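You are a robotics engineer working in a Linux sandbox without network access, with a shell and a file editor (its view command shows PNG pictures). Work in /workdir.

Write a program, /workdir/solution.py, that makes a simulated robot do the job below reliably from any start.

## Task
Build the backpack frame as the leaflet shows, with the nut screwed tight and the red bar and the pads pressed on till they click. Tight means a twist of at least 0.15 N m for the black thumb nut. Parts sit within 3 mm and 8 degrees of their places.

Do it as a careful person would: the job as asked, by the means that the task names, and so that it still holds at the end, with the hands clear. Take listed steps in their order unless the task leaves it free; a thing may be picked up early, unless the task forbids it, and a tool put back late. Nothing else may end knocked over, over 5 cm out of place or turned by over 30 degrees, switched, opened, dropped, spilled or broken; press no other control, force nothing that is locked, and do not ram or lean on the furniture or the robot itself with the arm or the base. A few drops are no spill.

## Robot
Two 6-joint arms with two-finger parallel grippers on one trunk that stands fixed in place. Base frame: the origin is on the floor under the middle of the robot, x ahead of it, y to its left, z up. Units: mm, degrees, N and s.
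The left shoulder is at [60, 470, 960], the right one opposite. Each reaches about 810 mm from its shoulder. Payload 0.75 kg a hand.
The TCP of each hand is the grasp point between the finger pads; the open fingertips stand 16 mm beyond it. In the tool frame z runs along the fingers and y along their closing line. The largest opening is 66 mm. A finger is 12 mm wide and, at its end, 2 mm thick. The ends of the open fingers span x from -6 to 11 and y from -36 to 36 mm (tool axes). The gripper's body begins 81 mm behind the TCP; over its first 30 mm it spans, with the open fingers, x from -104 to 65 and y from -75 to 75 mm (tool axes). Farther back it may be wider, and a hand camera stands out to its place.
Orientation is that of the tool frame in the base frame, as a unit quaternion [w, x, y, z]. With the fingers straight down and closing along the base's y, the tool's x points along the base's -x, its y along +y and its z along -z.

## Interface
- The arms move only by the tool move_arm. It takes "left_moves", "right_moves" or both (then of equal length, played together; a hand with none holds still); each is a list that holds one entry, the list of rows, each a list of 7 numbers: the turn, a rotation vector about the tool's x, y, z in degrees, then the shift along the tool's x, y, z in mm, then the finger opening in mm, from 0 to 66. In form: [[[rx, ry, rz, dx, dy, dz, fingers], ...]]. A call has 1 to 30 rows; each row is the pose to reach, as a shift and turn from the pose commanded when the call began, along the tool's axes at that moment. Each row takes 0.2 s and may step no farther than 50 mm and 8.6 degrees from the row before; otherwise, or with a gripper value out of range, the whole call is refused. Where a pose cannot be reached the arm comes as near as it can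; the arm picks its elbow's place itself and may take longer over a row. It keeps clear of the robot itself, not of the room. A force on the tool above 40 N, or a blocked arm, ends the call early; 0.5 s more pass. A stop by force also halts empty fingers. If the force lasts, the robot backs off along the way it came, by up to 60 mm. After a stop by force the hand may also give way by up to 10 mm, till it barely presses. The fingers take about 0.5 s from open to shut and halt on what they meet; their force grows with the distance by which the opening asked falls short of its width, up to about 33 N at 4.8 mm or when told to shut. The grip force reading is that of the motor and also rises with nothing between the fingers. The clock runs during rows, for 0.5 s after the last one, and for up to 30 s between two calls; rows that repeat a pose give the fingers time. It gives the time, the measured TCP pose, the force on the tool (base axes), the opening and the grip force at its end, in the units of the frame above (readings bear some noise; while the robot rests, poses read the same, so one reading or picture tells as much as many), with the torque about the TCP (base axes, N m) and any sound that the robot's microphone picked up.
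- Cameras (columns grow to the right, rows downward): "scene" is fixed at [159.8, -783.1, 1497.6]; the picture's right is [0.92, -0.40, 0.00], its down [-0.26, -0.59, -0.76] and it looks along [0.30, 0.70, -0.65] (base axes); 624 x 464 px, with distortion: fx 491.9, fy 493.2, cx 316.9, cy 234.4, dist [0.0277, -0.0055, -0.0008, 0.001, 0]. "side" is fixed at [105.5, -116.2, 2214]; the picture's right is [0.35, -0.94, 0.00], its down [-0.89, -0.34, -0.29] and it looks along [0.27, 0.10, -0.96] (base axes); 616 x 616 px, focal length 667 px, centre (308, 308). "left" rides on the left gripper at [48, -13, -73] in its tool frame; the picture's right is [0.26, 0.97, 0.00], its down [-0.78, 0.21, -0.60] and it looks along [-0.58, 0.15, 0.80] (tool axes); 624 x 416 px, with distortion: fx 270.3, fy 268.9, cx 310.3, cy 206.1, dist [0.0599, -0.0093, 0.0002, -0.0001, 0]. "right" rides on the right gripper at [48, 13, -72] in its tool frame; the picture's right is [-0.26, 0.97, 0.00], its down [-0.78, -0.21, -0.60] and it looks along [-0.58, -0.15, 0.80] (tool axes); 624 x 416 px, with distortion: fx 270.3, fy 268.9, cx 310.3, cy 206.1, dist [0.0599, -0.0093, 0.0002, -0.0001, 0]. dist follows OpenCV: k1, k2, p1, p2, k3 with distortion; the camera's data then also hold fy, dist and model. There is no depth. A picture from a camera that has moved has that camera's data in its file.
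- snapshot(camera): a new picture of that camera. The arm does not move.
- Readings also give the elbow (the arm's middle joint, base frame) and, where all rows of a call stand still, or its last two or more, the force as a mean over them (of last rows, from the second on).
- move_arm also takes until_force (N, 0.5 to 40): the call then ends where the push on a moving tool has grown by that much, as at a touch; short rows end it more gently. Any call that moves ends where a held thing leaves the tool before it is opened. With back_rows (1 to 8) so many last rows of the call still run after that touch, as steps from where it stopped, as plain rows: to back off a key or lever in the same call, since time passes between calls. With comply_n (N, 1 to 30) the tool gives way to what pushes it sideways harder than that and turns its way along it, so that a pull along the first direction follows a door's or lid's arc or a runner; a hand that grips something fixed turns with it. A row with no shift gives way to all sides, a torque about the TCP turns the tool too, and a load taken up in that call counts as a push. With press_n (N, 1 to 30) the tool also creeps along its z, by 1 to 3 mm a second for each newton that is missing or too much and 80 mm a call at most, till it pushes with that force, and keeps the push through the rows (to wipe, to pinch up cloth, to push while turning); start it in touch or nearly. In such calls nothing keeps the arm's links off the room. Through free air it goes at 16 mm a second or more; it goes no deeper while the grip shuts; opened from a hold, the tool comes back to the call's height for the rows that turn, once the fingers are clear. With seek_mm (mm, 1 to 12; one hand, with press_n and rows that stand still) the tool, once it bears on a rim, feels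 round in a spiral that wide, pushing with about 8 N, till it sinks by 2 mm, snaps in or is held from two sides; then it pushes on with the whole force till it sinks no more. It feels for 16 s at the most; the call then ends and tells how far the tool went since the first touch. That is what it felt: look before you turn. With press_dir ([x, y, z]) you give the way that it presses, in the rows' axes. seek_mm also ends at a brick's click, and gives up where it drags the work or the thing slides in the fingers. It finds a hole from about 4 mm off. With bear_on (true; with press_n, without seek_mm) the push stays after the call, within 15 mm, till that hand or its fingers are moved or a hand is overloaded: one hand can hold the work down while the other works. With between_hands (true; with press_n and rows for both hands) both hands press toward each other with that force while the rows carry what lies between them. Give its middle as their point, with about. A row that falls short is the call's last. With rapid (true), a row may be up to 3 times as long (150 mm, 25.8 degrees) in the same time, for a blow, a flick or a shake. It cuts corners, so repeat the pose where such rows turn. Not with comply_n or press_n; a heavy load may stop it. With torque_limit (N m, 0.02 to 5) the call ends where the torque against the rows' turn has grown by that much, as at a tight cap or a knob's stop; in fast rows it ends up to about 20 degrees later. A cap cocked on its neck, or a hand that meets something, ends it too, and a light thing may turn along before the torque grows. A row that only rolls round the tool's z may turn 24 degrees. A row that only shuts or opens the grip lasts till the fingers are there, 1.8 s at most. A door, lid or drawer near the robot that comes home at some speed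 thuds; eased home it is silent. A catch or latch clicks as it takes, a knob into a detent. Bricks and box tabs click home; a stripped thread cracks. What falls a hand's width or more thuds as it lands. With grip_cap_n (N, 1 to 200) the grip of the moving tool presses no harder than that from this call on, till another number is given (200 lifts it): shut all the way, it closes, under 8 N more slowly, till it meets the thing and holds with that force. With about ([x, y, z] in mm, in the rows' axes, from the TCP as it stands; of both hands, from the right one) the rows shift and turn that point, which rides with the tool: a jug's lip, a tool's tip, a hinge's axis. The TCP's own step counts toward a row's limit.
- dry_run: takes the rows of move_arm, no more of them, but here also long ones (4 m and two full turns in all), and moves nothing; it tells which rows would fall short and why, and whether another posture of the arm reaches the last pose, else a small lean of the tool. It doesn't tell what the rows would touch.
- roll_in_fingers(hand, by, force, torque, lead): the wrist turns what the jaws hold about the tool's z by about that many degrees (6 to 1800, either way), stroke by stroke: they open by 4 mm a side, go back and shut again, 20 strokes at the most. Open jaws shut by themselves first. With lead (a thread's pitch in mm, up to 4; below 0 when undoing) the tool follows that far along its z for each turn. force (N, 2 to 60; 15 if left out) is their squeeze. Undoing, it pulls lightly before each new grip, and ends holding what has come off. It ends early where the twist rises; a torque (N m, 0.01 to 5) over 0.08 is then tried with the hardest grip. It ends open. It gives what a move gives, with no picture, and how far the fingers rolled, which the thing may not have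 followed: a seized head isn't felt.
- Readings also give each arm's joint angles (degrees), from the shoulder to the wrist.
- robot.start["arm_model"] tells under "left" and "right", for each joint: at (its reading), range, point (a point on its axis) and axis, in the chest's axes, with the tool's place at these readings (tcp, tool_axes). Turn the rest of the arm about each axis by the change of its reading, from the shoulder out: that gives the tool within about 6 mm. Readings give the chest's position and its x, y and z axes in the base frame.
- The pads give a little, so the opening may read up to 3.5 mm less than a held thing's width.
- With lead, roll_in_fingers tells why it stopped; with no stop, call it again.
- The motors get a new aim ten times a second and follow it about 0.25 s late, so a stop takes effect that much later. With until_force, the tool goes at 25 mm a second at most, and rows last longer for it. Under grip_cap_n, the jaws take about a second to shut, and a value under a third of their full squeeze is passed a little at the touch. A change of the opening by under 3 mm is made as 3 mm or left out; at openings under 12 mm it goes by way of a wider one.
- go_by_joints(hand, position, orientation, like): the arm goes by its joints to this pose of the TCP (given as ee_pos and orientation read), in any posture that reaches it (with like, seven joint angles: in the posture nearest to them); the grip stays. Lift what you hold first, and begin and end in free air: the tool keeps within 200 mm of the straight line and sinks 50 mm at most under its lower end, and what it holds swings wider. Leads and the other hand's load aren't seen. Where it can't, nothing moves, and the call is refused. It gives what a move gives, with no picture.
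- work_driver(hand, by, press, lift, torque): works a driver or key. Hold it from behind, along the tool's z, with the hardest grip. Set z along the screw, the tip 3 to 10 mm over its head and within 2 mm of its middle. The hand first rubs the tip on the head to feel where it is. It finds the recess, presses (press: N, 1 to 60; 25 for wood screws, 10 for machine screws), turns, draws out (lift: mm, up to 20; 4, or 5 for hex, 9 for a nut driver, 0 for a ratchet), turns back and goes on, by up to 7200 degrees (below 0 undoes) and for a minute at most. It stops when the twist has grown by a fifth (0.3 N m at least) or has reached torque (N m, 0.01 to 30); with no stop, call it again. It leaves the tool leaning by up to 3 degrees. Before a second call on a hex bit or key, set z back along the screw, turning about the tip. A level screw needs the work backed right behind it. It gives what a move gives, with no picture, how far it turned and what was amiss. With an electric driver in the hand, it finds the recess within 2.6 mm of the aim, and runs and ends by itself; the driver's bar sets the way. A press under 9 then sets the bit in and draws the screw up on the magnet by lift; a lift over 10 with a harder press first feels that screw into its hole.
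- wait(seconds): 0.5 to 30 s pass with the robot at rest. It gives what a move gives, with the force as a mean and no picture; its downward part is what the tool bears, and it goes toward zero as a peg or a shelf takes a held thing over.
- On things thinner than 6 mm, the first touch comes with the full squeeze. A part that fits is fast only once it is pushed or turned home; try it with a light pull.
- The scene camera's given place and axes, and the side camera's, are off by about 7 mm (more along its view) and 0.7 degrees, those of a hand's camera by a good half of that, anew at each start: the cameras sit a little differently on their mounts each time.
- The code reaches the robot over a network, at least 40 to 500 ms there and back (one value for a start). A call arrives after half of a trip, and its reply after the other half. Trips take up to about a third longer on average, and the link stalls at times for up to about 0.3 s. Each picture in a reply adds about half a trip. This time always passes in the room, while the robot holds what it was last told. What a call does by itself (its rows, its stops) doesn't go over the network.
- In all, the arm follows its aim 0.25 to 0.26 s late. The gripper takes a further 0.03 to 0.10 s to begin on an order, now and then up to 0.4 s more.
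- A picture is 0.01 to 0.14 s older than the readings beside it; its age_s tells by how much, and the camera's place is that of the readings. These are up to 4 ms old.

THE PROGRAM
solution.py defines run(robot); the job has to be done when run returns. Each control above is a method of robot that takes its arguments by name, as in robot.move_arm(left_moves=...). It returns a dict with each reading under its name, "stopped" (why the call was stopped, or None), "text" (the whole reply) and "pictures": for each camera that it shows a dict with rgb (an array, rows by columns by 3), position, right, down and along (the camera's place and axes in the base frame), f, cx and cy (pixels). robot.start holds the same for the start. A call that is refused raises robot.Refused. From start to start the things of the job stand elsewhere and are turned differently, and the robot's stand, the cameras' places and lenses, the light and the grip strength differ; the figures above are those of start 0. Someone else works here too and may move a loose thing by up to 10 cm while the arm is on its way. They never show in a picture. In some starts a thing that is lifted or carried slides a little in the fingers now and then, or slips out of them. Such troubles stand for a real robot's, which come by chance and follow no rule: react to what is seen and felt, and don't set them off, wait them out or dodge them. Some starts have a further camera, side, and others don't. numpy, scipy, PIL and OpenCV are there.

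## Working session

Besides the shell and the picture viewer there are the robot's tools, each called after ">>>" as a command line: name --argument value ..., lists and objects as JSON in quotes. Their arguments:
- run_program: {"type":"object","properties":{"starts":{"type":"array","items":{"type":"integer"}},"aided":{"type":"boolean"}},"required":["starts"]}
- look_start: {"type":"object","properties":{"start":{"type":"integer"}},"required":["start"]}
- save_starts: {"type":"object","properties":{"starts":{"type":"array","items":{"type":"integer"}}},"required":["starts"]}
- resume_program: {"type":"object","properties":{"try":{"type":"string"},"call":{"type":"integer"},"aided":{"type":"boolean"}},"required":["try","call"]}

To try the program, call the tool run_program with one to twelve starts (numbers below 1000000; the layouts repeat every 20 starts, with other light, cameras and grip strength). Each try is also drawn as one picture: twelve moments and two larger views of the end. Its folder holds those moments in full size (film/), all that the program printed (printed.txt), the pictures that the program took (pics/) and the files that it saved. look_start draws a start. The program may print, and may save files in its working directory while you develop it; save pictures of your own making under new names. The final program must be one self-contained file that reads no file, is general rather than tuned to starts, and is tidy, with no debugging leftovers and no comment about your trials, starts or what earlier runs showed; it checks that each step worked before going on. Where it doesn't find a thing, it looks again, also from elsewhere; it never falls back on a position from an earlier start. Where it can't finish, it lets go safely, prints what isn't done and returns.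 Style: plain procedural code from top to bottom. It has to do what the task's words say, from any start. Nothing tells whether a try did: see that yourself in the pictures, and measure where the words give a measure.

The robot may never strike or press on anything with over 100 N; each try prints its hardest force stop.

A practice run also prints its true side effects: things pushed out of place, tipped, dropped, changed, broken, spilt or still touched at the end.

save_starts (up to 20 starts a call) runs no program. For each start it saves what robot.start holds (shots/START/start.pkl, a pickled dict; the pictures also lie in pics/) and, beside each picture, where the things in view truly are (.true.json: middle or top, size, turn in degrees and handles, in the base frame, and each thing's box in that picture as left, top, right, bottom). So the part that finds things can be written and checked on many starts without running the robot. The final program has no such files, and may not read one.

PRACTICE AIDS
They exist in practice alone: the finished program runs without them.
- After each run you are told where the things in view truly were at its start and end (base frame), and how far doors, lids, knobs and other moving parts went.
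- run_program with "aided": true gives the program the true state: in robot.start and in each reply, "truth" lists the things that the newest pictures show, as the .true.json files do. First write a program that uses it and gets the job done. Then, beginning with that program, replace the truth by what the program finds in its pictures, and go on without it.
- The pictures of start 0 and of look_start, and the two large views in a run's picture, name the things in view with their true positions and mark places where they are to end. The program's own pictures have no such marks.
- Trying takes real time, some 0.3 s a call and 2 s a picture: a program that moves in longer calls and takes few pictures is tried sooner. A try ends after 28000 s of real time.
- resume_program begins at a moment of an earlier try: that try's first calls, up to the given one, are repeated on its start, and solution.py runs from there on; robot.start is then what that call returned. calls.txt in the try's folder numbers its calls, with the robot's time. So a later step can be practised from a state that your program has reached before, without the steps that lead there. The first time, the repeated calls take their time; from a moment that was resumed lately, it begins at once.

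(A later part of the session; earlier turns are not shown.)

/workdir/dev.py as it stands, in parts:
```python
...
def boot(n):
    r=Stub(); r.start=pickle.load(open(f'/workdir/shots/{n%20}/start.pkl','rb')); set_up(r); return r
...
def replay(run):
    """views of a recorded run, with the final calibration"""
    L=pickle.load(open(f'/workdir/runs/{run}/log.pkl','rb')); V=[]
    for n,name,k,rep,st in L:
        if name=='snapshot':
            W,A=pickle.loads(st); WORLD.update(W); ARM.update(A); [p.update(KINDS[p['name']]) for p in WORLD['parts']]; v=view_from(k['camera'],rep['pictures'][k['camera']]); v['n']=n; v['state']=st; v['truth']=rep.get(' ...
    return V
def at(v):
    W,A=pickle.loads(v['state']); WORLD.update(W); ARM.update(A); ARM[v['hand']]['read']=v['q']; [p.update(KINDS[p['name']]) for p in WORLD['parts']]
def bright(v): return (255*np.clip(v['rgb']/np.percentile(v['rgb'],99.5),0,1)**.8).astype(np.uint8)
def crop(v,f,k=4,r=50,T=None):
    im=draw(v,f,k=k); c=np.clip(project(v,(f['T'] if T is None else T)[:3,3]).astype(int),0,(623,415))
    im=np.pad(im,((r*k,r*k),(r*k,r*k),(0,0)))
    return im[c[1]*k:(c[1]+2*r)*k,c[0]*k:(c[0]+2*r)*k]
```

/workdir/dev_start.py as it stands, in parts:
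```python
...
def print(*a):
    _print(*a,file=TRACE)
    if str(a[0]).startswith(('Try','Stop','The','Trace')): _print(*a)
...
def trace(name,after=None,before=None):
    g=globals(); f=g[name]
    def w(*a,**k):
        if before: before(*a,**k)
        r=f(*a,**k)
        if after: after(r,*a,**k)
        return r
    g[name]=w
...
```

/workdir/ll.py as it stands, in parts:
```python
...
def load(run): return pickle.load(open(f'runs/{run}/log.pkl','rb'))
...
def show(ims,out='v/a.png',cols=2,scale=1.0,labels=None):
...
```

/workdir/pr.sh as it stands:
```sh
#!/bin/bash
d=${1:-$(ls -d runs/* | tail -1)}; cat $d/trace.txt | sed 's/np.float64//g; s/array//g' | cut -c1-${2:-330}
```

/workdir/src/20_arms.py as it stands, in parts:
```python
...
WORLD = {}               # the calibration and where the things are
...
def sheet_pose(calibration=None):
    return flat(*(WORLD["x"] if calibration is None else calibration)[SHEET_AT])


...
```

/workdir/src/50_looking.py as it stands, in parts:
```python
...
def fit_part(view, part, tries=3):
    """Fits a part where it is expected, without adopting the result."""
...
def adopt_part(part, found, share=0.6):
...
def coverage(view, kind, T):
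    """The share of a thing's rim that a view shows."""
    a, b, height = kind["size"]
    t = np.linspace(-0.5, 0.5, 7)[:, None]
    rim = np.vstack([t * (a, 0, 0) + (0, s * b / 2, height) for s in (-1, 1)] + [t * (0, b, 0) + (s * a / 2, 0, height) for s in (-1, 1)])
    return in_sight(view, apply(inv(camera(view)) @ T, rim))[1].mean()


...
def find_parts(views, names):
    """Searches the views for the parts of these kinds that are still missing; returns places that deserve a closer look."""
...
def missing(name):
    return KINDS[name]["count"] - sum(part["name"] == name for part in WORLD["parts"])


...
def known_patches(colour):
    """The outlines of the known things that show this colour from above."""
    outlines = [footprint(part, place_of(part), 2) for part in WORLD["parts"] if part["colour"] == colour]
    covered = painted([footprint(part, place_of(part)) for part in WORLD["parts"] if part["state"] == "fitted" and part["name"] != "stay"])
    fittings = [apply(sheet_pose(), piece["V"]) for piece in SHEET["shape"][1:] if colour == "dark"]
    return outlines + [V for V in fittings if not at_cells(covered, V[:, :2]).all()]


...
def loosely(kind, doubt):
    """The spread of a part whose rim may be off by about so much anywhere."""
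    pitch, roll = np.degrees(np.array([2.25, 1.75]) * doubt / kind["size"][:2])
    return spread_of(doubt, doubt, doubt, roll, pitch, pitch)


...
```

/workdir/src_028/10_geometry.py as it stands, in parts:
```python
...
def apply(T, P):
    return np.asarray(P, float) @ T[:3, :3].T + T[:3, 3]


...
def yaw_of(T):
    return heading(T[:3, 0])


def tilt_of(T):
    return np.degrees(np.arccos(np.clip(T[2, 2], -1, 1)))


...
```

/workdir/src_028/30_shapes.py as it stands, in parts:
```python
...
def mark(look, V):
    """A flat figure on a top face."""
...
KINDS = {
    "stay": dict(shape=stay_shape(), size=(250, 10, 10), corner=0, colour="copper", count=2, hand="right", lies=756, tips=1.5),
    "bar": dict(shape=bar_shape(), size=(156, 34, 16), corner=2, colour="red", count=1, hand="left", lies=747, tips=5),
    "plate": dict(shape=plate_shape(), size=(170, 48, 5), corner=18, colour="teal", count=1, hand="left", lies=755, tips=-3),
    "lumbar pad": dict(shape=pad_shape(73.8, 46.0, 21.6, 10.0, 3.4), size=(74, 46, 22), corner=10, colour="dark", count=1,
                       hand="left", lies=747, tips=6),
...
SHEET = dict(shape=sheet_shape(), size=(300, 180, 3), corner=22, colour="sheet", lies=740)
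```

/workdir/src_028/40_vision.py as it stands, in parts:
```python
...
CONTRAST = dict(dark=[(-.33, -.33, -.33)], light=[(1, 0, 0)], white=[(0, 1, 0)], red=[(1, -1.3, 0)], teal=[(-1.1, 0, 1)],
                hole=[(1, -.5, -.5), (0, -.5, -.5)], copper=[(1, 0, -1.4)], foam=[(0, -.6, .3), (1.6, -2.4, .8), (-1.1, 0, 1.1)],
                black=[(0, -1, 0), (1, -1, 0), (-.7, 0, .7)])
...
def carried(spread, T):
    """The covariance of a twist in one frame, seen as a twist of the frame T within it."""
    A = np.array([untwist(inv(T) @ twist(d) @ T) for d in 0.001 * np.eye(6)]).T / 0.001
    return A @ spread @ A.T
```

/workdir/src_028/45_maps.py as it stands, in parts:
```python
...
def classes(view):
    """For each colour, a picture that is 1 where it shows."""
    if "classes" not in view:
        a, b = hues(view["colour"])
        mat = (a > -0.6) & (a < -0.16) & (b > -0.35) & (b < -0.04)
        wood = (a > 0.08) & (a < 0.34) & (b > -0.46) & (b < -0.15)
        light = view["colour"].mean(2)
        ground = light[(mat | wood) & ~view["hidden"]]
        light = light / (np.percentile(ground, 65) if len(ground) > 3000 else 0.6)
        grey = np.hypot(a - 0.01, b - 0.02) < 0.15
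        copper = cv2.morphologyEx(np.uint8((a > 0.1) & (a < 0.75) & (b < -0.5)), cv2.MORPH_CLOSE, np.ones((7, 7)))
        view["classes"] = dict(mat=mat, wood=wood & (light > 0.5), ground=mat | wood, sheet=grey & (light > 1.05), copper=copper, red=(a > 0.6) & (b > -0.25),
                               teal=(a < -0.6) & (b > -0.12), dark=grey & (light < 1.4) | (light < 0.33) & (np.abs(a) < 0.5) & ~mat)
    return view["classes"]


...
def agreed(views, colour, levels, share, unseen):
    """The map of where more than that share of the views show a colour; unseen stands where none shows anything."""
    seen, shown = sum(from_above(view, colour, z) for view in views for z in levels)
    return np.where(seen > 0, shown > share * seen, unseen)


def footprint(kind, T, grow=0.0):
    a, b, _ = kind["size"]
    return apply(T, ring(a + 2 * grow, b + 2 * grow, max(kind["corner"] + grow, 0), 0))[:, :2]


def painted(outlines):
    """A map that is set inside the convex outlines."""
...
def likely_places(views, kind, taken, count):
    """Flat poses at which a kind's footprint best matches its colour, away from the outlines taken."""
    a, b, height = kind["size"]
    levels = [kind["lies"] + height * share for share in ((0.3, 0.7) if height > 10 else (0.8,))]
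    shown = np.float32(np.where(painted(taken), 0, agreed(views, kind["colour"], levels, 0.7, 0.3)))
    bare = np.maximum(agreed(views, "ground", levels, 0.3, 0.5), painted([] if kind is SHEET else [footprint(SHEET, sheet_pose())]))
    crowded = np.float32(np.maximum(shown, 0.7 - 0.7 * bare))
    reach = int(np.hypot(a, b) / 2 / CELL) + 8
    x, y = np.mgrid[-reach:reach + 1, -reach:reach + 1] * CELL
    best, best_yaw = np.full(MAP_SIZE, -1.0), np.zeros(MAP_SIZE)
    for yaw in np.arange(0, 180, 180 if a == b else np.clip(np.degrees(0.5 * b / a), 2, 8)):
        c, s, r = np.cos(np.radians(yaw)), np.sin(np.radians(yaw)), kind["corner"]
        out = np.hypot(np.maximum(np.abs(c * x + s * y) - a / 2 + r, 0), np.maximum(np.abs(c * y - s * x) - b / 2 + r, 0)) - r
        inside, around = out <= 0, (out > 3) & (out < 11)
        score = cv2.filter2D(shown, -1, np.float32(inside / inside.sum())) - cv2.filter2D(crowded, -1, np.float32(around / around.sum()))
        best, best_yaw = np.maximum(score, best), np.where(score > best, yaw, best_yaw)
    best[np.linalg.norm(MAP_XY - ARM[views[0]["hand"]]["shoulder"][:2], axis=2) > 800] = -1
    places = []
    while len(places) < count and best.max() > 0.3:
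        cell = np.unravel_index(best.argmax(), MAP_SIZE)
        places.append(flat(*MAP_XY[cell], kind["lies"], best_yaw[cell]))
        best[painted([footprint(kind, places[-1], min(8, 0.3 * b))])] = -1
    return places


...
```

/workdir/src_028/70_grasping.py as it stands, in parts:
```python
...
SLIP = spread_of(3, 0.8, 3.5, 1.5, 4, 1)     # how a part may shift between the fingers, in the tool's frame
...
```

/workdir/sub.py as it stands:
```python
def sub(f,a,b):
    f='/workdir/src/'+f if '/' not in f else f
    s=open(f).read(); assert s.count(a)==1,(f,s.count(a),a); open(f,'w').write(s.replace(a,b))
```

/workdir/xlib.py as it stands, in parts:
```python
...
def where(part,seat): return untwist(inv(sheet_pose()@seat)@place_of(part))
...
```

```bash
cd /workdir && python - <<'P'
import re,glob
for f in sorted(glob.glob('runs/02[5-8]_*/trace.txt')+glob.glob('runs/034*/trace.txt')):
    job=''
    for l in open(f):
        if l.startswith('===='): job=l[5:-1]
        m=re.match(r'\s+(\d+) held (\w+) (\d+) ([\d.]+) \[([^\]]*)\]',l)
        if m:
            x=[float(v) for v in m.group(5).split()]
            if max(map(abs,x[:3]))>(3.5 if job=='stay' else 2.5) or max(map(abs,x[3:]))>(2.5 if job=='stay' else 5) or m.group(2)=='False': print(f[5:16],job,l.strip()[:120])
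        if 'left the tool' in l: print(f[5:16],job,l.strip()[:120])
P
```

```text
025_start20 stay < 61 move_arm ['stopped in row 6 (right hand): the held thing left the tool; the commanded pose is now the measured one'
025_start23 stay < 56 move_arm ['stopped in row 20 (right hand): the held thing left the tool; the commanded pose is now the measured one
025_start23 stay < 85 move_arm ['stopped in row 5 (right hand): the held thing left the tool; the commanded pose is now the measured one'
025_start25 shoulder pad 443 held True 60 0.78 [-1.4  0.0 -1.9  0.6  6.4  0.1] X [ 4.1 -0.2 21.1] [ 1.5  0.7] w 31.0 | [390, 169, 762]/7/5 [395, 
025_start28 bar 157 held True 148 0.98 [-0.1 -0.0 -4.6 -0.2  0.1  0.1] X [  4.0   0.3  25.7] [-8.0  0.1] w 32.6 | [403, 38, 795]/-151/1
025_start28 nut 224 held True 34 0.82 [ 0.2  0.0 -3.0  1.0 -1.5  0.0] X [  2.0   0.2  22.2] [-0.5 -0.6] w 23.5 | [508, 142, 791]/-38/0
025_start28 shoulder pad 536 held True 74 0.95 [ 0.5 -0.3 -2.8 -0.7 -1.8 -0.7] X [ 2.8 -0.3 22.6] [ 1.9  0.7] w 31.2 | [432, 29, 753]/36/0 [411, 
025_start29 stay < 104 move_arm ['stopped in row 3 (right hand): the held thing left the tool; the commanded pose is now the measured one
025_start35 stay 74 held True 30 1.00 [ 5.0  0.7 -0.1  0.0 -0.4 -0.0] X [-89.3   0.7  53.2] [-20.1   0.0] w 8.4 |
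025_start39 shoulder pad 427 held True 81 0.98 [ 0.0  0.2  2.3 -0.0  7.6 -0.1] X [  1.5   0.0  20.1] [ 6.7 -0.8] w 31.2 | [423, 44, 802]/35/10 [3
028_start20 stay 113 held True 38 1.00 [-1.7  1.9 -9.3  0.0  4.4  0.7] X [-80.9   1.8  60.9] [-24.5   0.0] w 8.2 |
028_start20 shoulder pad 477 held True 71 0.98 [ 0.1 -0.5 -2.8 -1.9  0.2 -0.1] X [  3.3   0.5  22.3] [ 0.2 -1.9] w 31.4 | [405, 19, 753]/33/0 [37
028_start20 shoulder pad 484 held True 65 0.91 [-1.0  0.1 -1.7  0.1  5.2  0.1] X [  3.1   0.6  22.4] [ 1.6 -2.9] w 31.4 | [405, 19, 753]/33/0 [37
028_start29 stay < 104 move_arm ['stopped in row 8 (right hand): the held thing left the tool; the commanded pose is now the measured one
028_start29 shoulder pad 433 held True 74 0.93 [-0.3  0.2 -5.0  0.5  0.5 -0.3] X [ 3.8 -0.1 26.0] [-1.4  0.0] w 30.8 | [400, 361, 757]/-89/0 [371
028_start30 bar 149 held True 153 0.99 [-0.0  0.0 -3.9  0.2 -0.0  0.0] X [ 3.4 -0.1 25.1] [ 0.1  0.2] w 32.7 | [308, -6, 793]/-149/1
028_start32 bar 164 held True 153 0.99 [-0.1 -0.1 -2.7 -0.2  0.1 -0.1] X [  2.2   0.1  22.0] [ 0.1 -0.5] w 32.6 | [307, -9, 795]/-149/1
028_start32 shoulder pad 420 held True 65 0.93 [-1.4 -0.4 -3.5  0.1  4.6  0.1] X [  2.0   0.4  23.6] [ 0.2  0.1] w 31.1 | [404, 376, 757]/-115/0 
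034_start34 lumbar pad 544 held True 112 0.95 [ 0.6 -0.1 -3.6  0.2 -0.5 -0.2] X [  4.4   0.1  24.1] [-0.6  0.2] w 44.9 | [418, 211, 804]/-105/1
034_start41 bar 197 held True 104 0.64 [ 0.2 -0.5  3.4  0.1 -0.7 -0.2] X [ 3.5 -0.5 17.5] [ 0.8 -0.1] w 34.0 | [354, -23, 806]/-149/36
034_start41 bar < 208 move_arm ['stopped in row 7 (left hand): the held thing left the tool; the commanded pose is now the measured one'
034_start45 bar 214 held True 154 1.00 [ 0.1 -0.0 -3.3 -0.1 -0.2  0.1] X [  3.6   0.1  23.9] [-0.8 -0.1] w 32.6 | [405, 11, 796]/-143/0
034_start45 lumbar pad 479 held True 86 0.84 [ 0.3  0.1 -4.0  1.3  0.4 -0.1] X [ 2.6 -0.1 24.6] [ 0.6  1.3] w 44.8 | [450, 309, 798]/0/1
034_start46 bar 193 held True 145 0.97 [-0.0 -0.1 -4.9 -0.3  0.3  0.1] X [ 1.9 -0.1 23.9] [-1.4  0.1] w 32.8 | [354, 25, 793]/-144/1
```

```bash
cd /workdir && ./pr.sh runs/034_start41 190 | sed -n '/==== bar/,$p' | grep -v " sheet True" | head -40; ./pr.sh runs/034_start59 190 | sed -n '/==== shoulder/,$p' | grep -v " sheet True" | head -24
```

```text
==== bar
checkpoint job2 148 t 267.4
  slide [ 505.2   22.7 -103.5] [ 465.2   52.7 -148.5] 10
   157 grip miss [ 1.5  0.9  0.3] open 32 lean 0 w 19.4 q5 71
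   165 again bar 116 0.76 [-1.5 -0.4 -0.8 -2.3 -0.7 -0.0] 1.6 [ 583.7  273.2  746.4]/0.9/0.2 | [585, 265, 756]/-90/0
   173 grip miss [ 0.7 -0.6  0.3] open 50 lean 0 w 32.6 q5 -17
   175 held True 137 0.88 [ 0.2 -0.0  0.0  0.1 -0.1 -0.1] X [ 3.7 -0.0 21.3] [-0.1 -0.1] w 32.6 | [585, 266, 797]/-90/0
Trying a drop of the bar at 15 of 15 [125.7  -1.6  47.6]/89.5/0.3 call 176
Trying again: the bar slipped out of the fingers
  survey left 2 
     bar [356.1 -17.2 749.2]/-57.3/8.9 0.66
   187 again bar 99 0.66 [-1.5  1.2 -1.8  1.5 -0.6 -0.1] 3.0 [357.0 -18.3 746.7]/-57.3/11.3 | [353, -23, 759]/-148/35
   195 grip miss [ 1.2 -0.4  0.3] open 50 lean 11 w 34.0 q5 -4
   197 held True 104 0.64 [ 0.2 -0.5  3.4  0.1 -0.7 -0.2] X [ 3.5 -0.5 17.5] [ 0.8 -0.1] w 34.0 | [354, -23, 806]/-149/36
   200 held True 105 0.64 [ 0.1  0.0 -0.0  0.1 -0.1 -0.0] X [ 3.4 -0.5 17.5] [ 0.9 -0.2] w 34.0 | [360, -17, 797]/-148/25
      off [-2.3  0.1 44.0 -0.0  0.1  0.2]
   204 held True 104 0.64 [ 0.0 -0.0  0.0 -0.1  0.0  0.0] X [ 3.4 -0.5 17.5] [ 0.9 -0.1] w 34.0 | [362, -19, 769]/-148/25
      off [ 0.3  0.4 15.6 -0.1 -0.3  0.3]
   207 lowered [ 2.9 -4.7  9.6 -0.4 -0.5 -0.2] F [-2.0  0.6 12.6] q5 3
   < 208 move_arm ['stopped in row 7 (left hand): the held thing left the tool; the commanded pose is now the measured one'] w 14.6 66.0
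Trying again: the bar slipped out of the fingers
Stopped, as not found: bar. Not done: bar, plate, nut, lumbar pad, shoulder pad, shoulder pad.
==== shoulder pad
checkpoint job6 508 t 990.6
   511 again shoulder pad 77 1.00 [ 0.7 -0.1  0.9  0.4 -1.0  0.2] 1.1 [ 450.0  399.9  748.2]/89.7/2.0 | [448, 403, 757]/-90/0 [394, 484, 749]/12/0
   514 grip miss [ 0.8  1.1  0.4] open 48 lean 0 w 31.4 q5 77
   516 held True 72 0.97 [ 0.8  0.2 -0.6  0.4  0.0 -0.0] X [ 3.4 -0.2 20.1] [-0.6  0.4] w 31.4 | [448, 404, 798]/-90/0 [394, 484, 749]/12/0
Trying a drop of the shoulder pad at 22 of 22 [ 62.8  28.6  46.6]/-0.2/0.2 call 517
Trying again: the shoulder pad slipped out of the fingers
  survey left 2 
     shoulder pad [ 396.0  477.8  744.0]/12.3/2.4 0.91 
     shoulder pad [ 505.0  104.1  743.7]/126.8/2.9 0.65
Trying again: the shoulder pad is not where it was
  survey left 14 
     shoulder pad [ 396.0  477.8  744.0]/12.3/2.4 0.91 
     shoulder pad [ 404.0   58.9  763.8]/34.7/11.0 0.69
Trying again: the shoulder pad is not where it was
  survey left 10 
     shoulder pad [ 396.0  477.8  744.0]/12.3/2.4 0.91 
     shoulder pad [ 407.2   67.3  761.3]/37.8/1.3 0.66
Trying again: the shoulder pad is not where it was
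  survey left 10 
     shoulder pad [ 396.0  477.8  744.0]/12.3/2.4 0.91 
     shoulder pad [ 407.0   67.0  760.5]/32.6/1.5 0.67
Trying again: the shoulder pad is not where it was
  survey left 10 
```

```bash
cd /workdir && cat > t1.py <<'P'
exec(open('dev.py').read())
ims=[];lab=[]
for n,call,nm in ((34,545,'lumbar'),(45,481,'lumbar'),(46,454,'lumbar'),(52,382,'lumbar'),(59,517,'shoulder'),(41,176,'bar'),(23,56,'stay')):
    boot(n); V=[v for v in replay('034_start%d'%n) if v['n']>call]
    pickle.dump(V[:8],open('drop_%d.pkl'%n,'wb'))
    for v in V[:2]:
        ims.append(bright(v)); lab.append('%d %d'%(n,v['n']))
    print(n,[t for t in V[0]['truth'] if nm in t['name']])
ll.show(ims,cols=4,scale=0.75,labels=lab)
P
python t1.py | cut -c1-330
```

```text
34 [{'name': 'lumbar pad', 'centre': [429.0, 151.0, 767.0], 'size': [46.0, 74.0, 22.0], 'yaw': 97.0, 'tilt': 90, 'foot_top_z': [744.0, 790.0]}]
45 [{'name': 'lumbar pad', 'centre': [450.0, 156.0, 767.0], 'size': [46.0, 74.0, 22.0], 'yaw': 173.0, 'tilt': 90, 'foot_top_z': [744.0, 790.0]}]
46 [{'name': 'lumbar pad', 'centre': [466.0, 133.0, 763.0], 'size': [46.0, 74.0, 22.0], 'yaw': -152.0, 'tilt': 4, 'foot_top_z': [751.0, 776.0]}]
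52 [{'name': 'lumbar pad', 'centre': [430.0, 63.0, 756.0], 'size': [46.0, 74.0, 22.0], 'yaw': 32.0, 'tilt': 0, 'foot_top_z': [745.0, 767.0]}]
59 [{'name': 'shoulder pad', 'centre': [424.0, 42.0, 754.0], 'size': [66.0, 32.0, 18.0], 'yaw': 36.0, 'tilt': 0, 'foot_top_z': [745.0, 763.0]}, {'name': 'shoulder pad', 'centre': [394.0, 484.0, 749.0], 'size': [66.0, 32.0, 18.0], 'yaw': 12.0, 'tilt': 0, 'foot_top_z': [740.0, 758.0]}]
41 [{'name': 'red top bar', 'centre': [353.0, -23.0, 759.0], 'size': [34.0, 156.0, 16.0], 'yaw': -148.0, 'tilt': 35, 'foot_top_z': [743.0, 775.0]}, {'name': 'lumbar pad', 'centre': [364.0, 218.0, 758.0], 'size': [46.0, 74.0, 22.0], 'yaw': 67.0, 'tilt': 15, 'foot_top_z': [740.0, 776.0]}, {'name': 'teal cord lock barrel', 'centre'
23 [{'name': 'frame stay', 'centre': [480.0, -307.0, 745.0], 'size': [10.0, 10.0, 250.0], 'yaw': 124.0, 'tilt': 90, 'foot_top_z': [739.0, 751.0]}, {'name': 'frame stay', 'centre': [601.0, -413.0, 761.0], 'size': [10.0, 10.0, 250.0], 'yaw': 97.0, 'tilt': 90, 'foot_top_z': [755.0, 767.0]}, {'name': 'stay board', 'centre': [598.0, 
```

View /workdir/v/a.png

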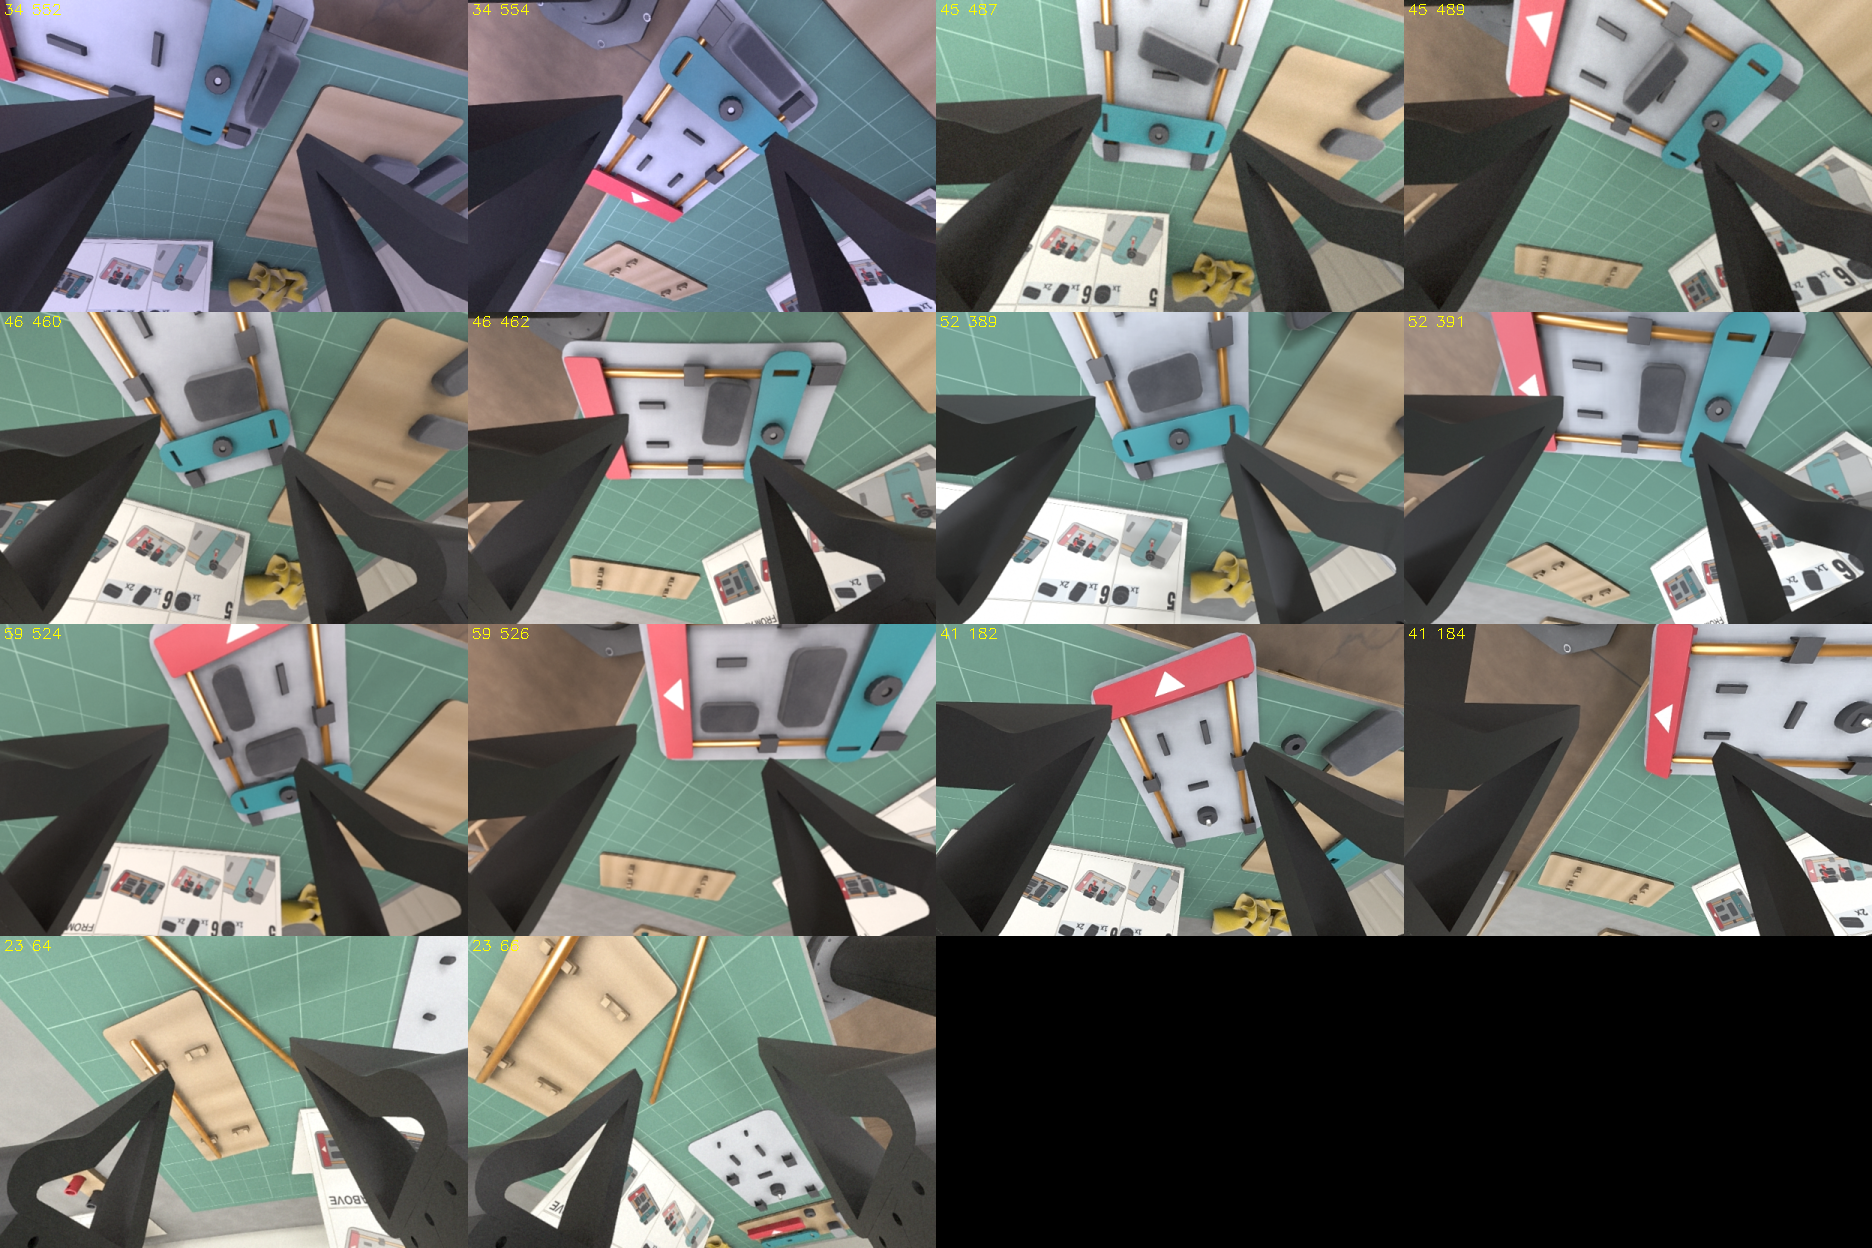

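```bash
cd /workdir && python - <<'P'
import re,glob
for f in sorted(glob.glob('runs/02[5-8]_*/trace.txt')+glob.glob('runs/034*/trace.txt')):
    job='';first=True;out=[]
    for l in open(f):
        if l.startswith('===='): job=l[5:-1]
        if 'grip miss' in l or 'lowered' in l: first=True
        m=re.match(r'\s+(\d+) held (\w+) (\d+) ([\d.]+) \[([^\]]*)\]',l)
        if m:
            x=[float(v) for v in m.group(5).split()]
            if not first and (max(map(abs,x[:3]))>1.0): out.append('%s %s %s'%(job[:4],m.group(1),x))
            first=False
    if out: print(f[5:16],*out,sep='\n     ')
P
cat > t1.py <<'P'
exec(open('dev.py').read())
ims=[];lab=[]
for n in (34,45,46,52,59):
    boot(n); V=pickle.load(open('drop_%d.pkl'%n,'rb'))
    for v in V[:2]:
        at(v); c=classes(v); light=v['colour'].mean(2); g=np.percentile(light[c['ground']&~v['hidden']],65)
        im=bright(v).copy(); im[c['dark']&~v['hidden']]=(255,0,0); im[c['dark']&~v['hidden']&(light/g<0.95)]=(255,255,0)
        ims.append(im); lab.append('%d %d'%(n,v['n']))
ll.show(ims,cols=4,scale=0.6,labels=lab)
P
python t1.py
```

```text
025_start25
     shou 440 [1.1, 0.1, 2.3, -0.2, -4.5, -0.4]
     shou 443 [-1.4, 0.0, -1.9, 0.6, 6.4, 0.1]
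025_start28
     bar 157 [-0.1, -0.0, -4.6, -0.2, 0.1, 0.1]
     nut 224 [0.2, 0.0, -3.0, 1.0, -1.5, 0.0]
025_start39
     shou 406 [-1.2, -0.2, -0.6, -1.3, -3.0, 0.1]
     shou 456 [-0.4, -0.3, 2.1, 0.4, 3.3, -0.4]
     shou 463 [1.2, -0.1, -2.1, -1.2, -3.5, 0.1]
     shou 469 [1.1, 0.4, -1.0, 1.2, 1.3, 0.2]
028_start20
     stay 129 [-1.2, -0.2, 1.0, -0.0, 0.0, -0.0]
     shou 480 [0.7, -0.1, 1.6, -1.1, -3.8, -0.3]
     shou 484 [-1.0, 0.1, -1.7, 0.1, 5.2, 0.1]
028_start22
     nut 202 [-0.7, -0.6, 1.1, -2.5, -0.1, -0.0]
028_start29
     shou 433 [-0.3, 0.2, -5.0, 0.5, 0.5, -0.3]
     shou 460 [0.1, 0.1, -2.1, -0.4, -0.2, -0.4]
028_start30
     bar 149 [-0.0, 0.0, -3.9, 0.2, -0.0, 0.0]
028_start32
     bar 164 [-0.1, -0.1, -2.7, -0.2, 0.1, -0.1]
028_start36
     bar 182 [0.1, -0.0, -2.0, 0.0, -0.1, 0.1]
034_start45
     bar 214 [0.1, -0.0, -3.3, -0.1, -0.2, 0.1]
034_start46
     bar 193 [-0.0, -0.1, -4.9, -0.3, 0.3, 0.1]
     nut 283 [-1.2, -0.5, 1.5, -1.4, 0.4, -0.0]
034_start59
     stay 84 [0.6, 0.1, 2.0, 0.0, -0.5, -0.4]
```

View /workdir/v/a.png

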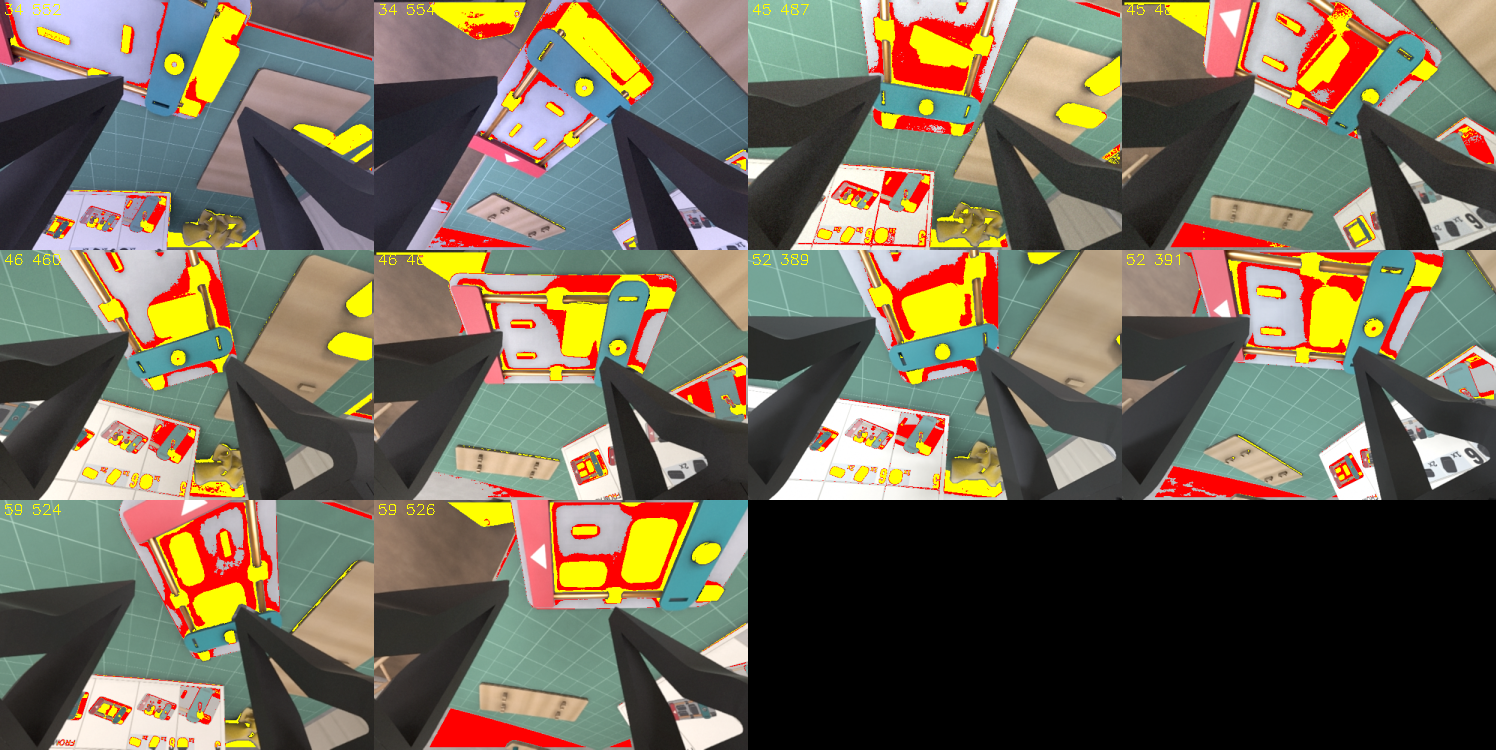

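```bash
cd /workdir && python - <<'P'
from sub import sub
sub('45_maps.py','''        view["classes"] = dict(mat=mat, wood=wood & (light > 0.5), ground=mat | wood, sheet=grey & (light > 1.05), copper=copper, red=(a > 0.6) & (b > -0.25),
                               teal=(a < -0.6) & (b > -0.12), dark=grey & (light < 1.4) | (light < 0.33) & (np.abs(a) < 0.5) & ~mat)
''','''        dark = grey & (light < 1.4) | (light < 0.33) & (np.abs(a) < 0.5) & ~mat
        view["classes"] = dict(mat=mat, wood=wood & (light > 0.5), ground=mat | wood, sheet=grey & (light > 1.05), copper=copper,
                               red=(a > 0.6) & (b > -0.25), teal=(a < -0.6) & (b > -0.12), dark=dark, darker=dark & (light < 0.95))
''')
sub('45_maps.py','''    shown = np.float32(np.where(painted(taken), 0, agreed(views, kind["colour"], levels, 0.7, 0.3)))
    bare = np.maximum(agreed(views, "ground", levels, 0.3, 0.5), painted([] if kind is SHEET else [footprint(SHEET, sheet_pose())]))
''','''    sheet, shown = painted([] if kind is SHEET else [footprint(SHEET, sheet_pose())]), agreed(views, kind["colour"], levels, 0.7, 0.3)
    if kind["colour"] == "dark":
        shown = np.where(sheet, agreed(views, "darker", levels, 0.7, 0.3), shown)
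    shown = np.float32(np.where(painted(taken), 0, shown))
    bare = np.maximum(agreed(views, "ground", levels, 0.3, 0.5), sheet)
''')
P
cat > t_drop.py <<'P'
exec(open('dev.py').read())
np.set_printoptions(precision=1)
_c=confirmed
def confirmed(views,name,T):
    kind = KINDS[name]
    r=_c(views,name,T)
    if VERB: print('     try',T[:3,3],'%.0f'%yaw_of(T),'cov',['%.1f'%coverage(v,kind,T) for v in views], r and ('%.2f'%r['score'],r['pose'][:3,3],'%.0f %.0f'%(yaw_of(r['pose']),tilt_of(r['pose']))))
    return r
VERB=len(sys.argv)>1
for n,nm in ((34,'lumbar pad'),(45,'lumbar pad'),(46,'lumbar pad'),(52,'lumbar pad'),(59,'shoulder pad'),(41,'bar'),(23,'stay')):
    if VERB and str(n) not in sys.argv: continue
    boot(n); V=pickle.load(open('drop_%d.pkl'%n,'rb'))
    for k in (2,6):
        at(V[1]); WORLD['parts']=[p for p in WORLD['parts']]
        t=time.time(); d=find_parts(V[:k],[nm]); p=WORLD['parts'][-1]
        print(n,k,nm,'missing',missing(nm),'%.1fs'%(time.time()-t),'' if missing(nm) else (apply(p['pose'],(0,0,p['size'][2]/2)),'%.0f %.0f %.2f'%(yaw_of(p['pose']),tilt_of(p['pose']),p['score'])),[x[1] for x in d], '|',[(t['centre'],t['yaw'],t['tilt']) for t in V[0]['truth'] if nm.split()[0] in t['name'] and 'board' not in t['name'] and 'barrel' not in t['name']])
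P
python t_drop.py; python t_drop.py 23
```

```text
34 2 lumbar pad missing 1 1.9s  [array([ 420.0,  146.0,  747.0]), array([ 420.0,  146.0,  763.0])] | [([429.0, 151.0, 767.0], 97.0, 90)]
34 6 lumbar pad missing 1 2.7s  [array([ 420.0,  148.0,  747.0]), array([ 420.0,  148.0,  763.0])] | [([429.0, 151.0, 767.0], 97.0, 90)]
45 2 lumbar pad missing 1 1.6s  [array([ 452.0,  158.0,  747.0]), array([ 448.0,  158.0,  763.0])] | [([450.0, 156.0, 767.0], 173.0, 90)]
45 6 lumbar pad missing 1 2.5s  [array([ 452.0,  158.0,  747.0]), array([ 448.0,  158.0,  763.0])] | [([450.0, 156.0, 767.0], 173.0, 90)]
46 2 lumbar pad missing 1 1.7s  [array([ 474.0,  132.0,  747.0]), array([ 470.0,  134.0,  763.0])] | [([466.0, 133.0, 763.0], -152.0, 4)]
46 6 lumbar pad missing 1 2.7s  [array([ 474.0,  132.0,  747.0]), array([ 470.0,  134.0,  763.0])] | [([466.0, 133.0, 763.0], -152.0, 4)]
52 2 lumbar pad missing 1 1.7s  [array([ 430.0,   64.0,  747.0]), array([ 430.0,   66.0,  763.0])] | [([430.0, 63.0, 756.0], 32.0, 0)]
52 6 lumbar pad missing 1 2.2s  [array([ 430.0,   64.0,  747.0]), array([ 430.0,   68.0,  763.0])] | [([430.0, 63.0, 756.0], 32.0, 0)]
59 2 shoulder pad missing 1 1.9s  [array([ 424.0,   38.0,  747.0]), array([ 420.0,   36.0,  763.0])] | [([424.0, 42.0, 754.0], 36.0, 0), ([394.0, 484.0, 749.0], 12.0, 0)]
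59 6 shoulder pad missing 1 2.4s  [array([ 424.0,   38.0,  747.0]), array([ 420.0,   36.0,  763.0])] | [([424.0, 42.0, 754.0], 36.0, 0), ([394.0, 484.0, 749.0], 12.0, 0)]
41 2 bar missing 0 1.5s (array([355.0, -17.9, 757.1]), '-57 9 0.66') [] | [([353.0, -23.0, 759.0], -148.0, 35), ([364.0, 218.0, 758.0], 67.0, 15)]
41 6 bar missing 1 3.5s  [array([356.0, -18.0, 747.0]), array([354.0, -22.0, 763.0])] | [([353.0, -23.0, 759.0], -148.0, 35), ([364.0, 218.0, 758.0], 67.0, 15)]
23 2 stay missing 1 4.7s  [] | [([480.0, -307.0, 745.0], 124.0, 90), ([601.0, -413.0, 761.0], 97.0, 90)]
23 6 stay missing 1 5.3s  [array([ 572.0, -408.0,  772.0])] | [([480.0, -307.0, 745.0], 124.0, 90), ([601.0, -413.0, 761.0], 97.0, 90)]
23 2 stay missing 1 4.9s  [] | [([480.0, -307.0, 745.0], 124.0, 90), ([601.0, -413.0, 761.0], 97.0, 90)]
     try [ 572.0 -408.0  772.0] 8 cov ['0.9', '0.6', '0.7', '0.8', '0.5', '0.9'] None
     try [ 702.0 -390.0  772.0] 8 cov ['1.0', '0.6', '1.0', '0.6', '0.0', '1.0'] None
23 6 stay missing 1 5.7s  [array([ 572.0, -408.0,  772.0])] | [([480.0, -307.0, 745.0], 124.0, 90), ([601.0, -413.0, 761.0], 97.0, 90)]
```

```bash
cd /workdir && cat > t1.py <<'P'
exec(open('dev.py').read())
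ims=[];lab=[]
for n,nm in ((46,'lumbar pad'),(52,'lumbar pad'),(59,'shoulder pad')):
    boot(n); V=pickle.load(open('drop_%d.pkl'%n,'rb')); at(V[1]); kind=KINDS[nm]
    T=likely_places(V[:2],kind,known_patches('dark'),1)[0]
    for look_ in ('foam','dark'):
      part = dict(kind, name=nm, state="loose", pose=T, spread=loosely(kind, 4)); part['shape']=[dict(kind['shape'][0],look=look_)]
      for v in V[:2]:
        f=fit_part(v,part); adopt_part(part,f)
        ims.append(crop(v,f,k=3,r=70)); lab.append('%d %s %d %.2f'%(n,look_,f['met'],f['share']))
ll.show(ims,cols=4,scale=1,labels=lab)
P
python t1.py
```

```text
(no output)
```

View /workdir/v/a.png

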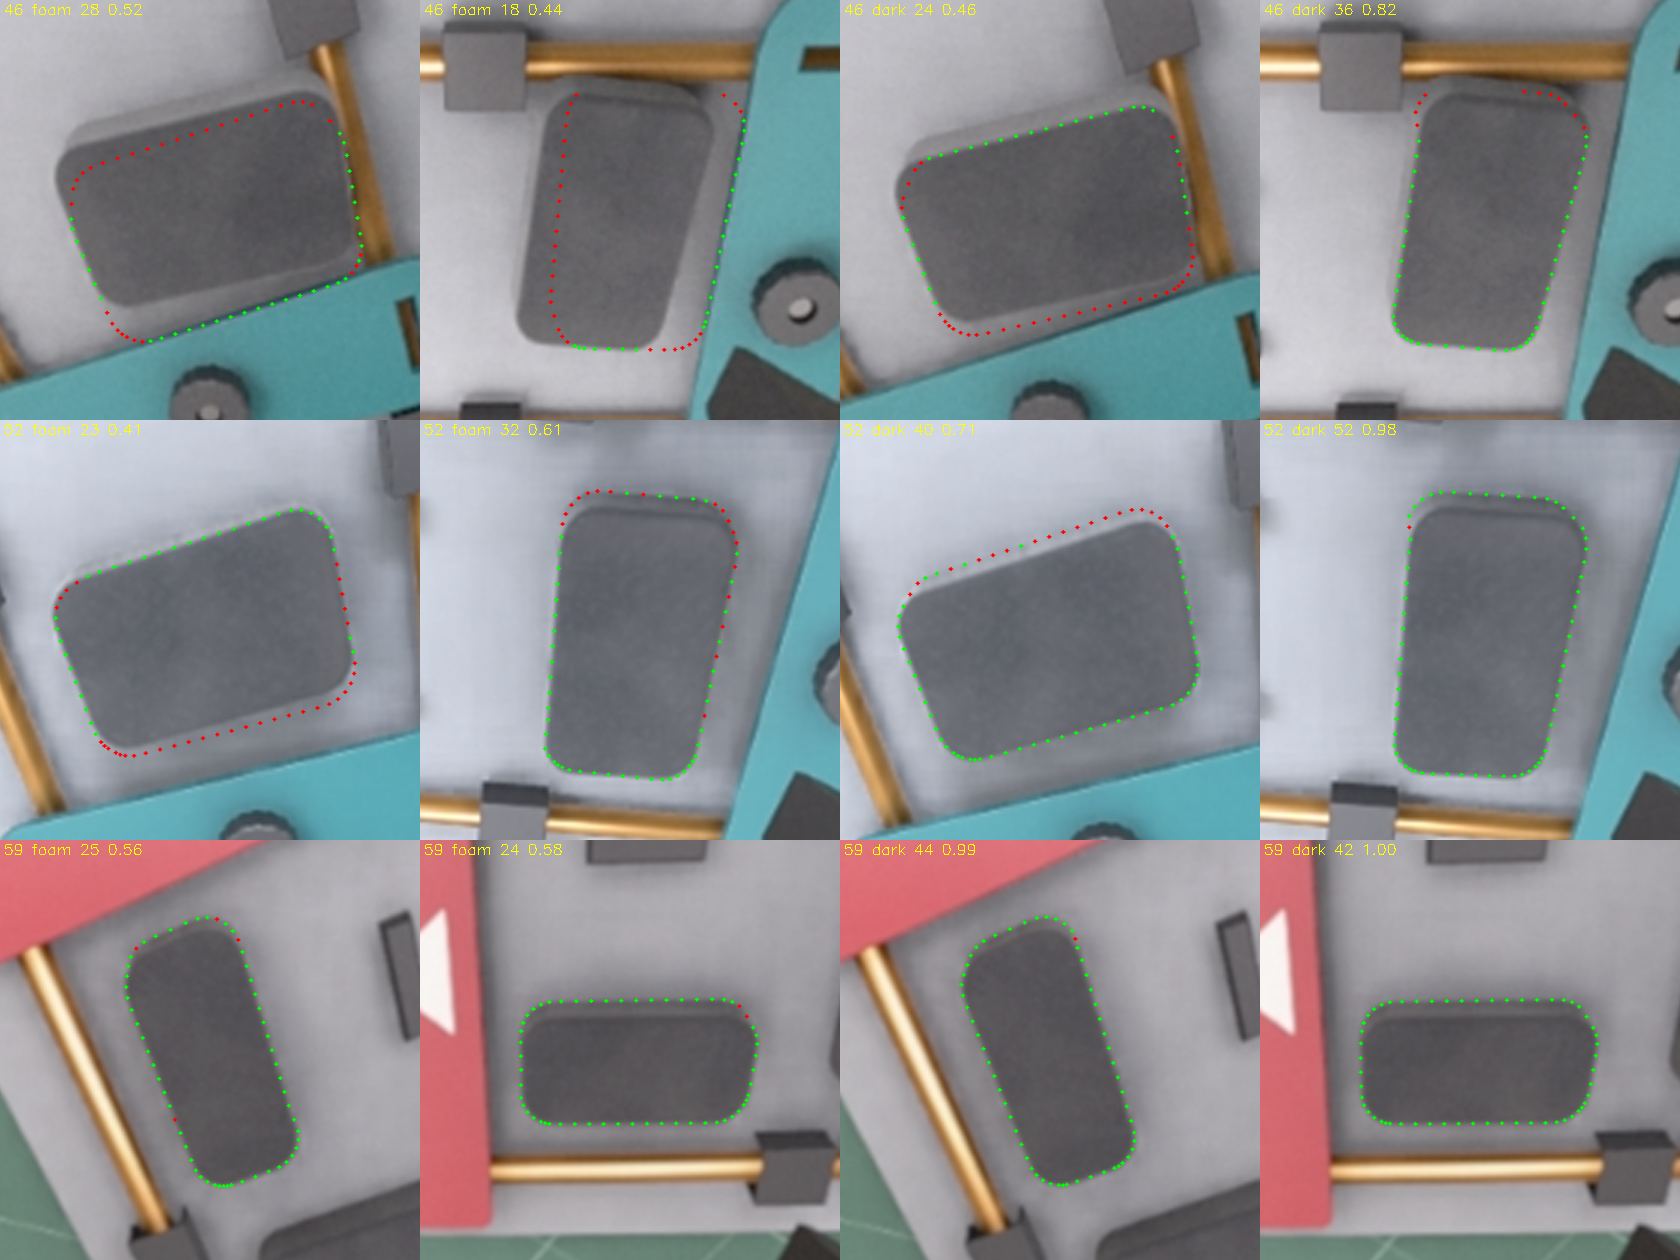

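```bash
cd /workdir && cat > t1.py <<'P'
exec(open('dev.py').read())
np.set_printoptions(precision=1)
CONTRAST['dd']=[(-.6,-.6,-.6)]
for n,nm in ((46,'lumbar pad'),(52,'lumbar pad'),(59,'shoulder pad')):
    boot(n); V=pickle.load(open('drop_%d.pkl'%n,'rb')); at(V[1]); kind=KINDS[nm]
    T=likely_places(V[:2],kind,known_patches('dark'),1)[0]
    S=kind['shape'][0]; top=S['V'][-56:-28]
    print(n,[(t['centre'],t['yaw'],t['tilt']) for t in V[0]['truth'] if nm in t['name']][0])
    for lab,shape in (('near',[dict(S,look='near foam')]),('dark',[dict(S,look='dd')]),('top',[mark('dd',top)])):
      part = dict(kind, name=nm, state="loose", pose=T, spread=loosely(kind, 4)); part['shape']=shape; out=[]
      for v in V[:6]:
        if coverage(v,kind,T)<0.55: continue
        f=fit_part(v,part); adopt_part(part,f); out.append('%.2f'%f['share'])
      print('   ',lab,out,apply(part['pose'],(0,0,kind['size'][2]/2)),'%.0f %.0f'%(yaw_of(part['pose']),tilt_of(part['pose'])))
P
python t1.py
```

```text
46 ([466.0, 133.0, 763.0], -152.0, 4)
    near ['0.68', '0.53', '0.75', '0.67', '0.64', '0.62'] [ 470.9  133.3  765.1] 118 2
    dark ['0.48', '0.81', '0.67', '0.39', '0.61', '0.37'] [ 470.8  128.8  757.4] 118 13
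    top ['0.95', '0.96', '0.97', '0.95', '0.89', '0.95'] [ 468.4  131.8  763.9] 118 3
52 ([430.0, 63.0, 756.0], 32.0, 0)
    near ['0.79', '0.76', '0.95', '0.70', '0.97', '0.72'] [ 429.5   60.6  755.5] 121 1
    dark ['0.80', '0.76', '0.93', '0.68', '0.93', '0.69'] [ 429.5   60.7  755.6] 121 1
    top ['1.00', '0.97', '0.94', '0.98', '0.96', '1.00'] [ 428.7   61.4  758.1] 121 1
59 ([424.0, 42.0, 754.0], 36.0, 0)
    near ['0.99', '1.00', '0.97', '0.80', '0.96', '0.85'] [ 424.6   37.6  752.9] 36 3
    dark ['0.99', '1.00', '0.97', '0.80', '0.98', '0.85'] [ 424.6   37.6  752.9] 36 3
    top ['0.96', '1.00', '1.00', '0.83', '0.78', '1.00'] [ 424.4   37.6  754.8] 36 4
```

```bash
cd /workdir && cat > t1.py <<'P'
exec(open('dev.py').read())
ims=[];lab=[]
for run,calls in (('025_start25',(437,438,440,443)),('025_start39',(456,463,469)),('028_start20',(439,443,477,480,484)),('028_start29',(433,460))):
    boot(int(run[-2:])); V=replay(run)
    for v in V:
        if v['n'] in calls:
            at(v); p=[p for p in WORLD['parts'] if p['state']=='held']
            if not p: continue
            p=p[0]; p['spread']=carried(SLIP,p['pose']); f=fit_part(v,p)
            ims.append(crop(v,f,k=2,r=110)); lab.append('%s %d %.2f'%(run[-2:],v['n'],f['share']))
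ll.show(ims,cols=4,scale=1,labels=lab)
P
python t1.py
```

```text
(no output)
```

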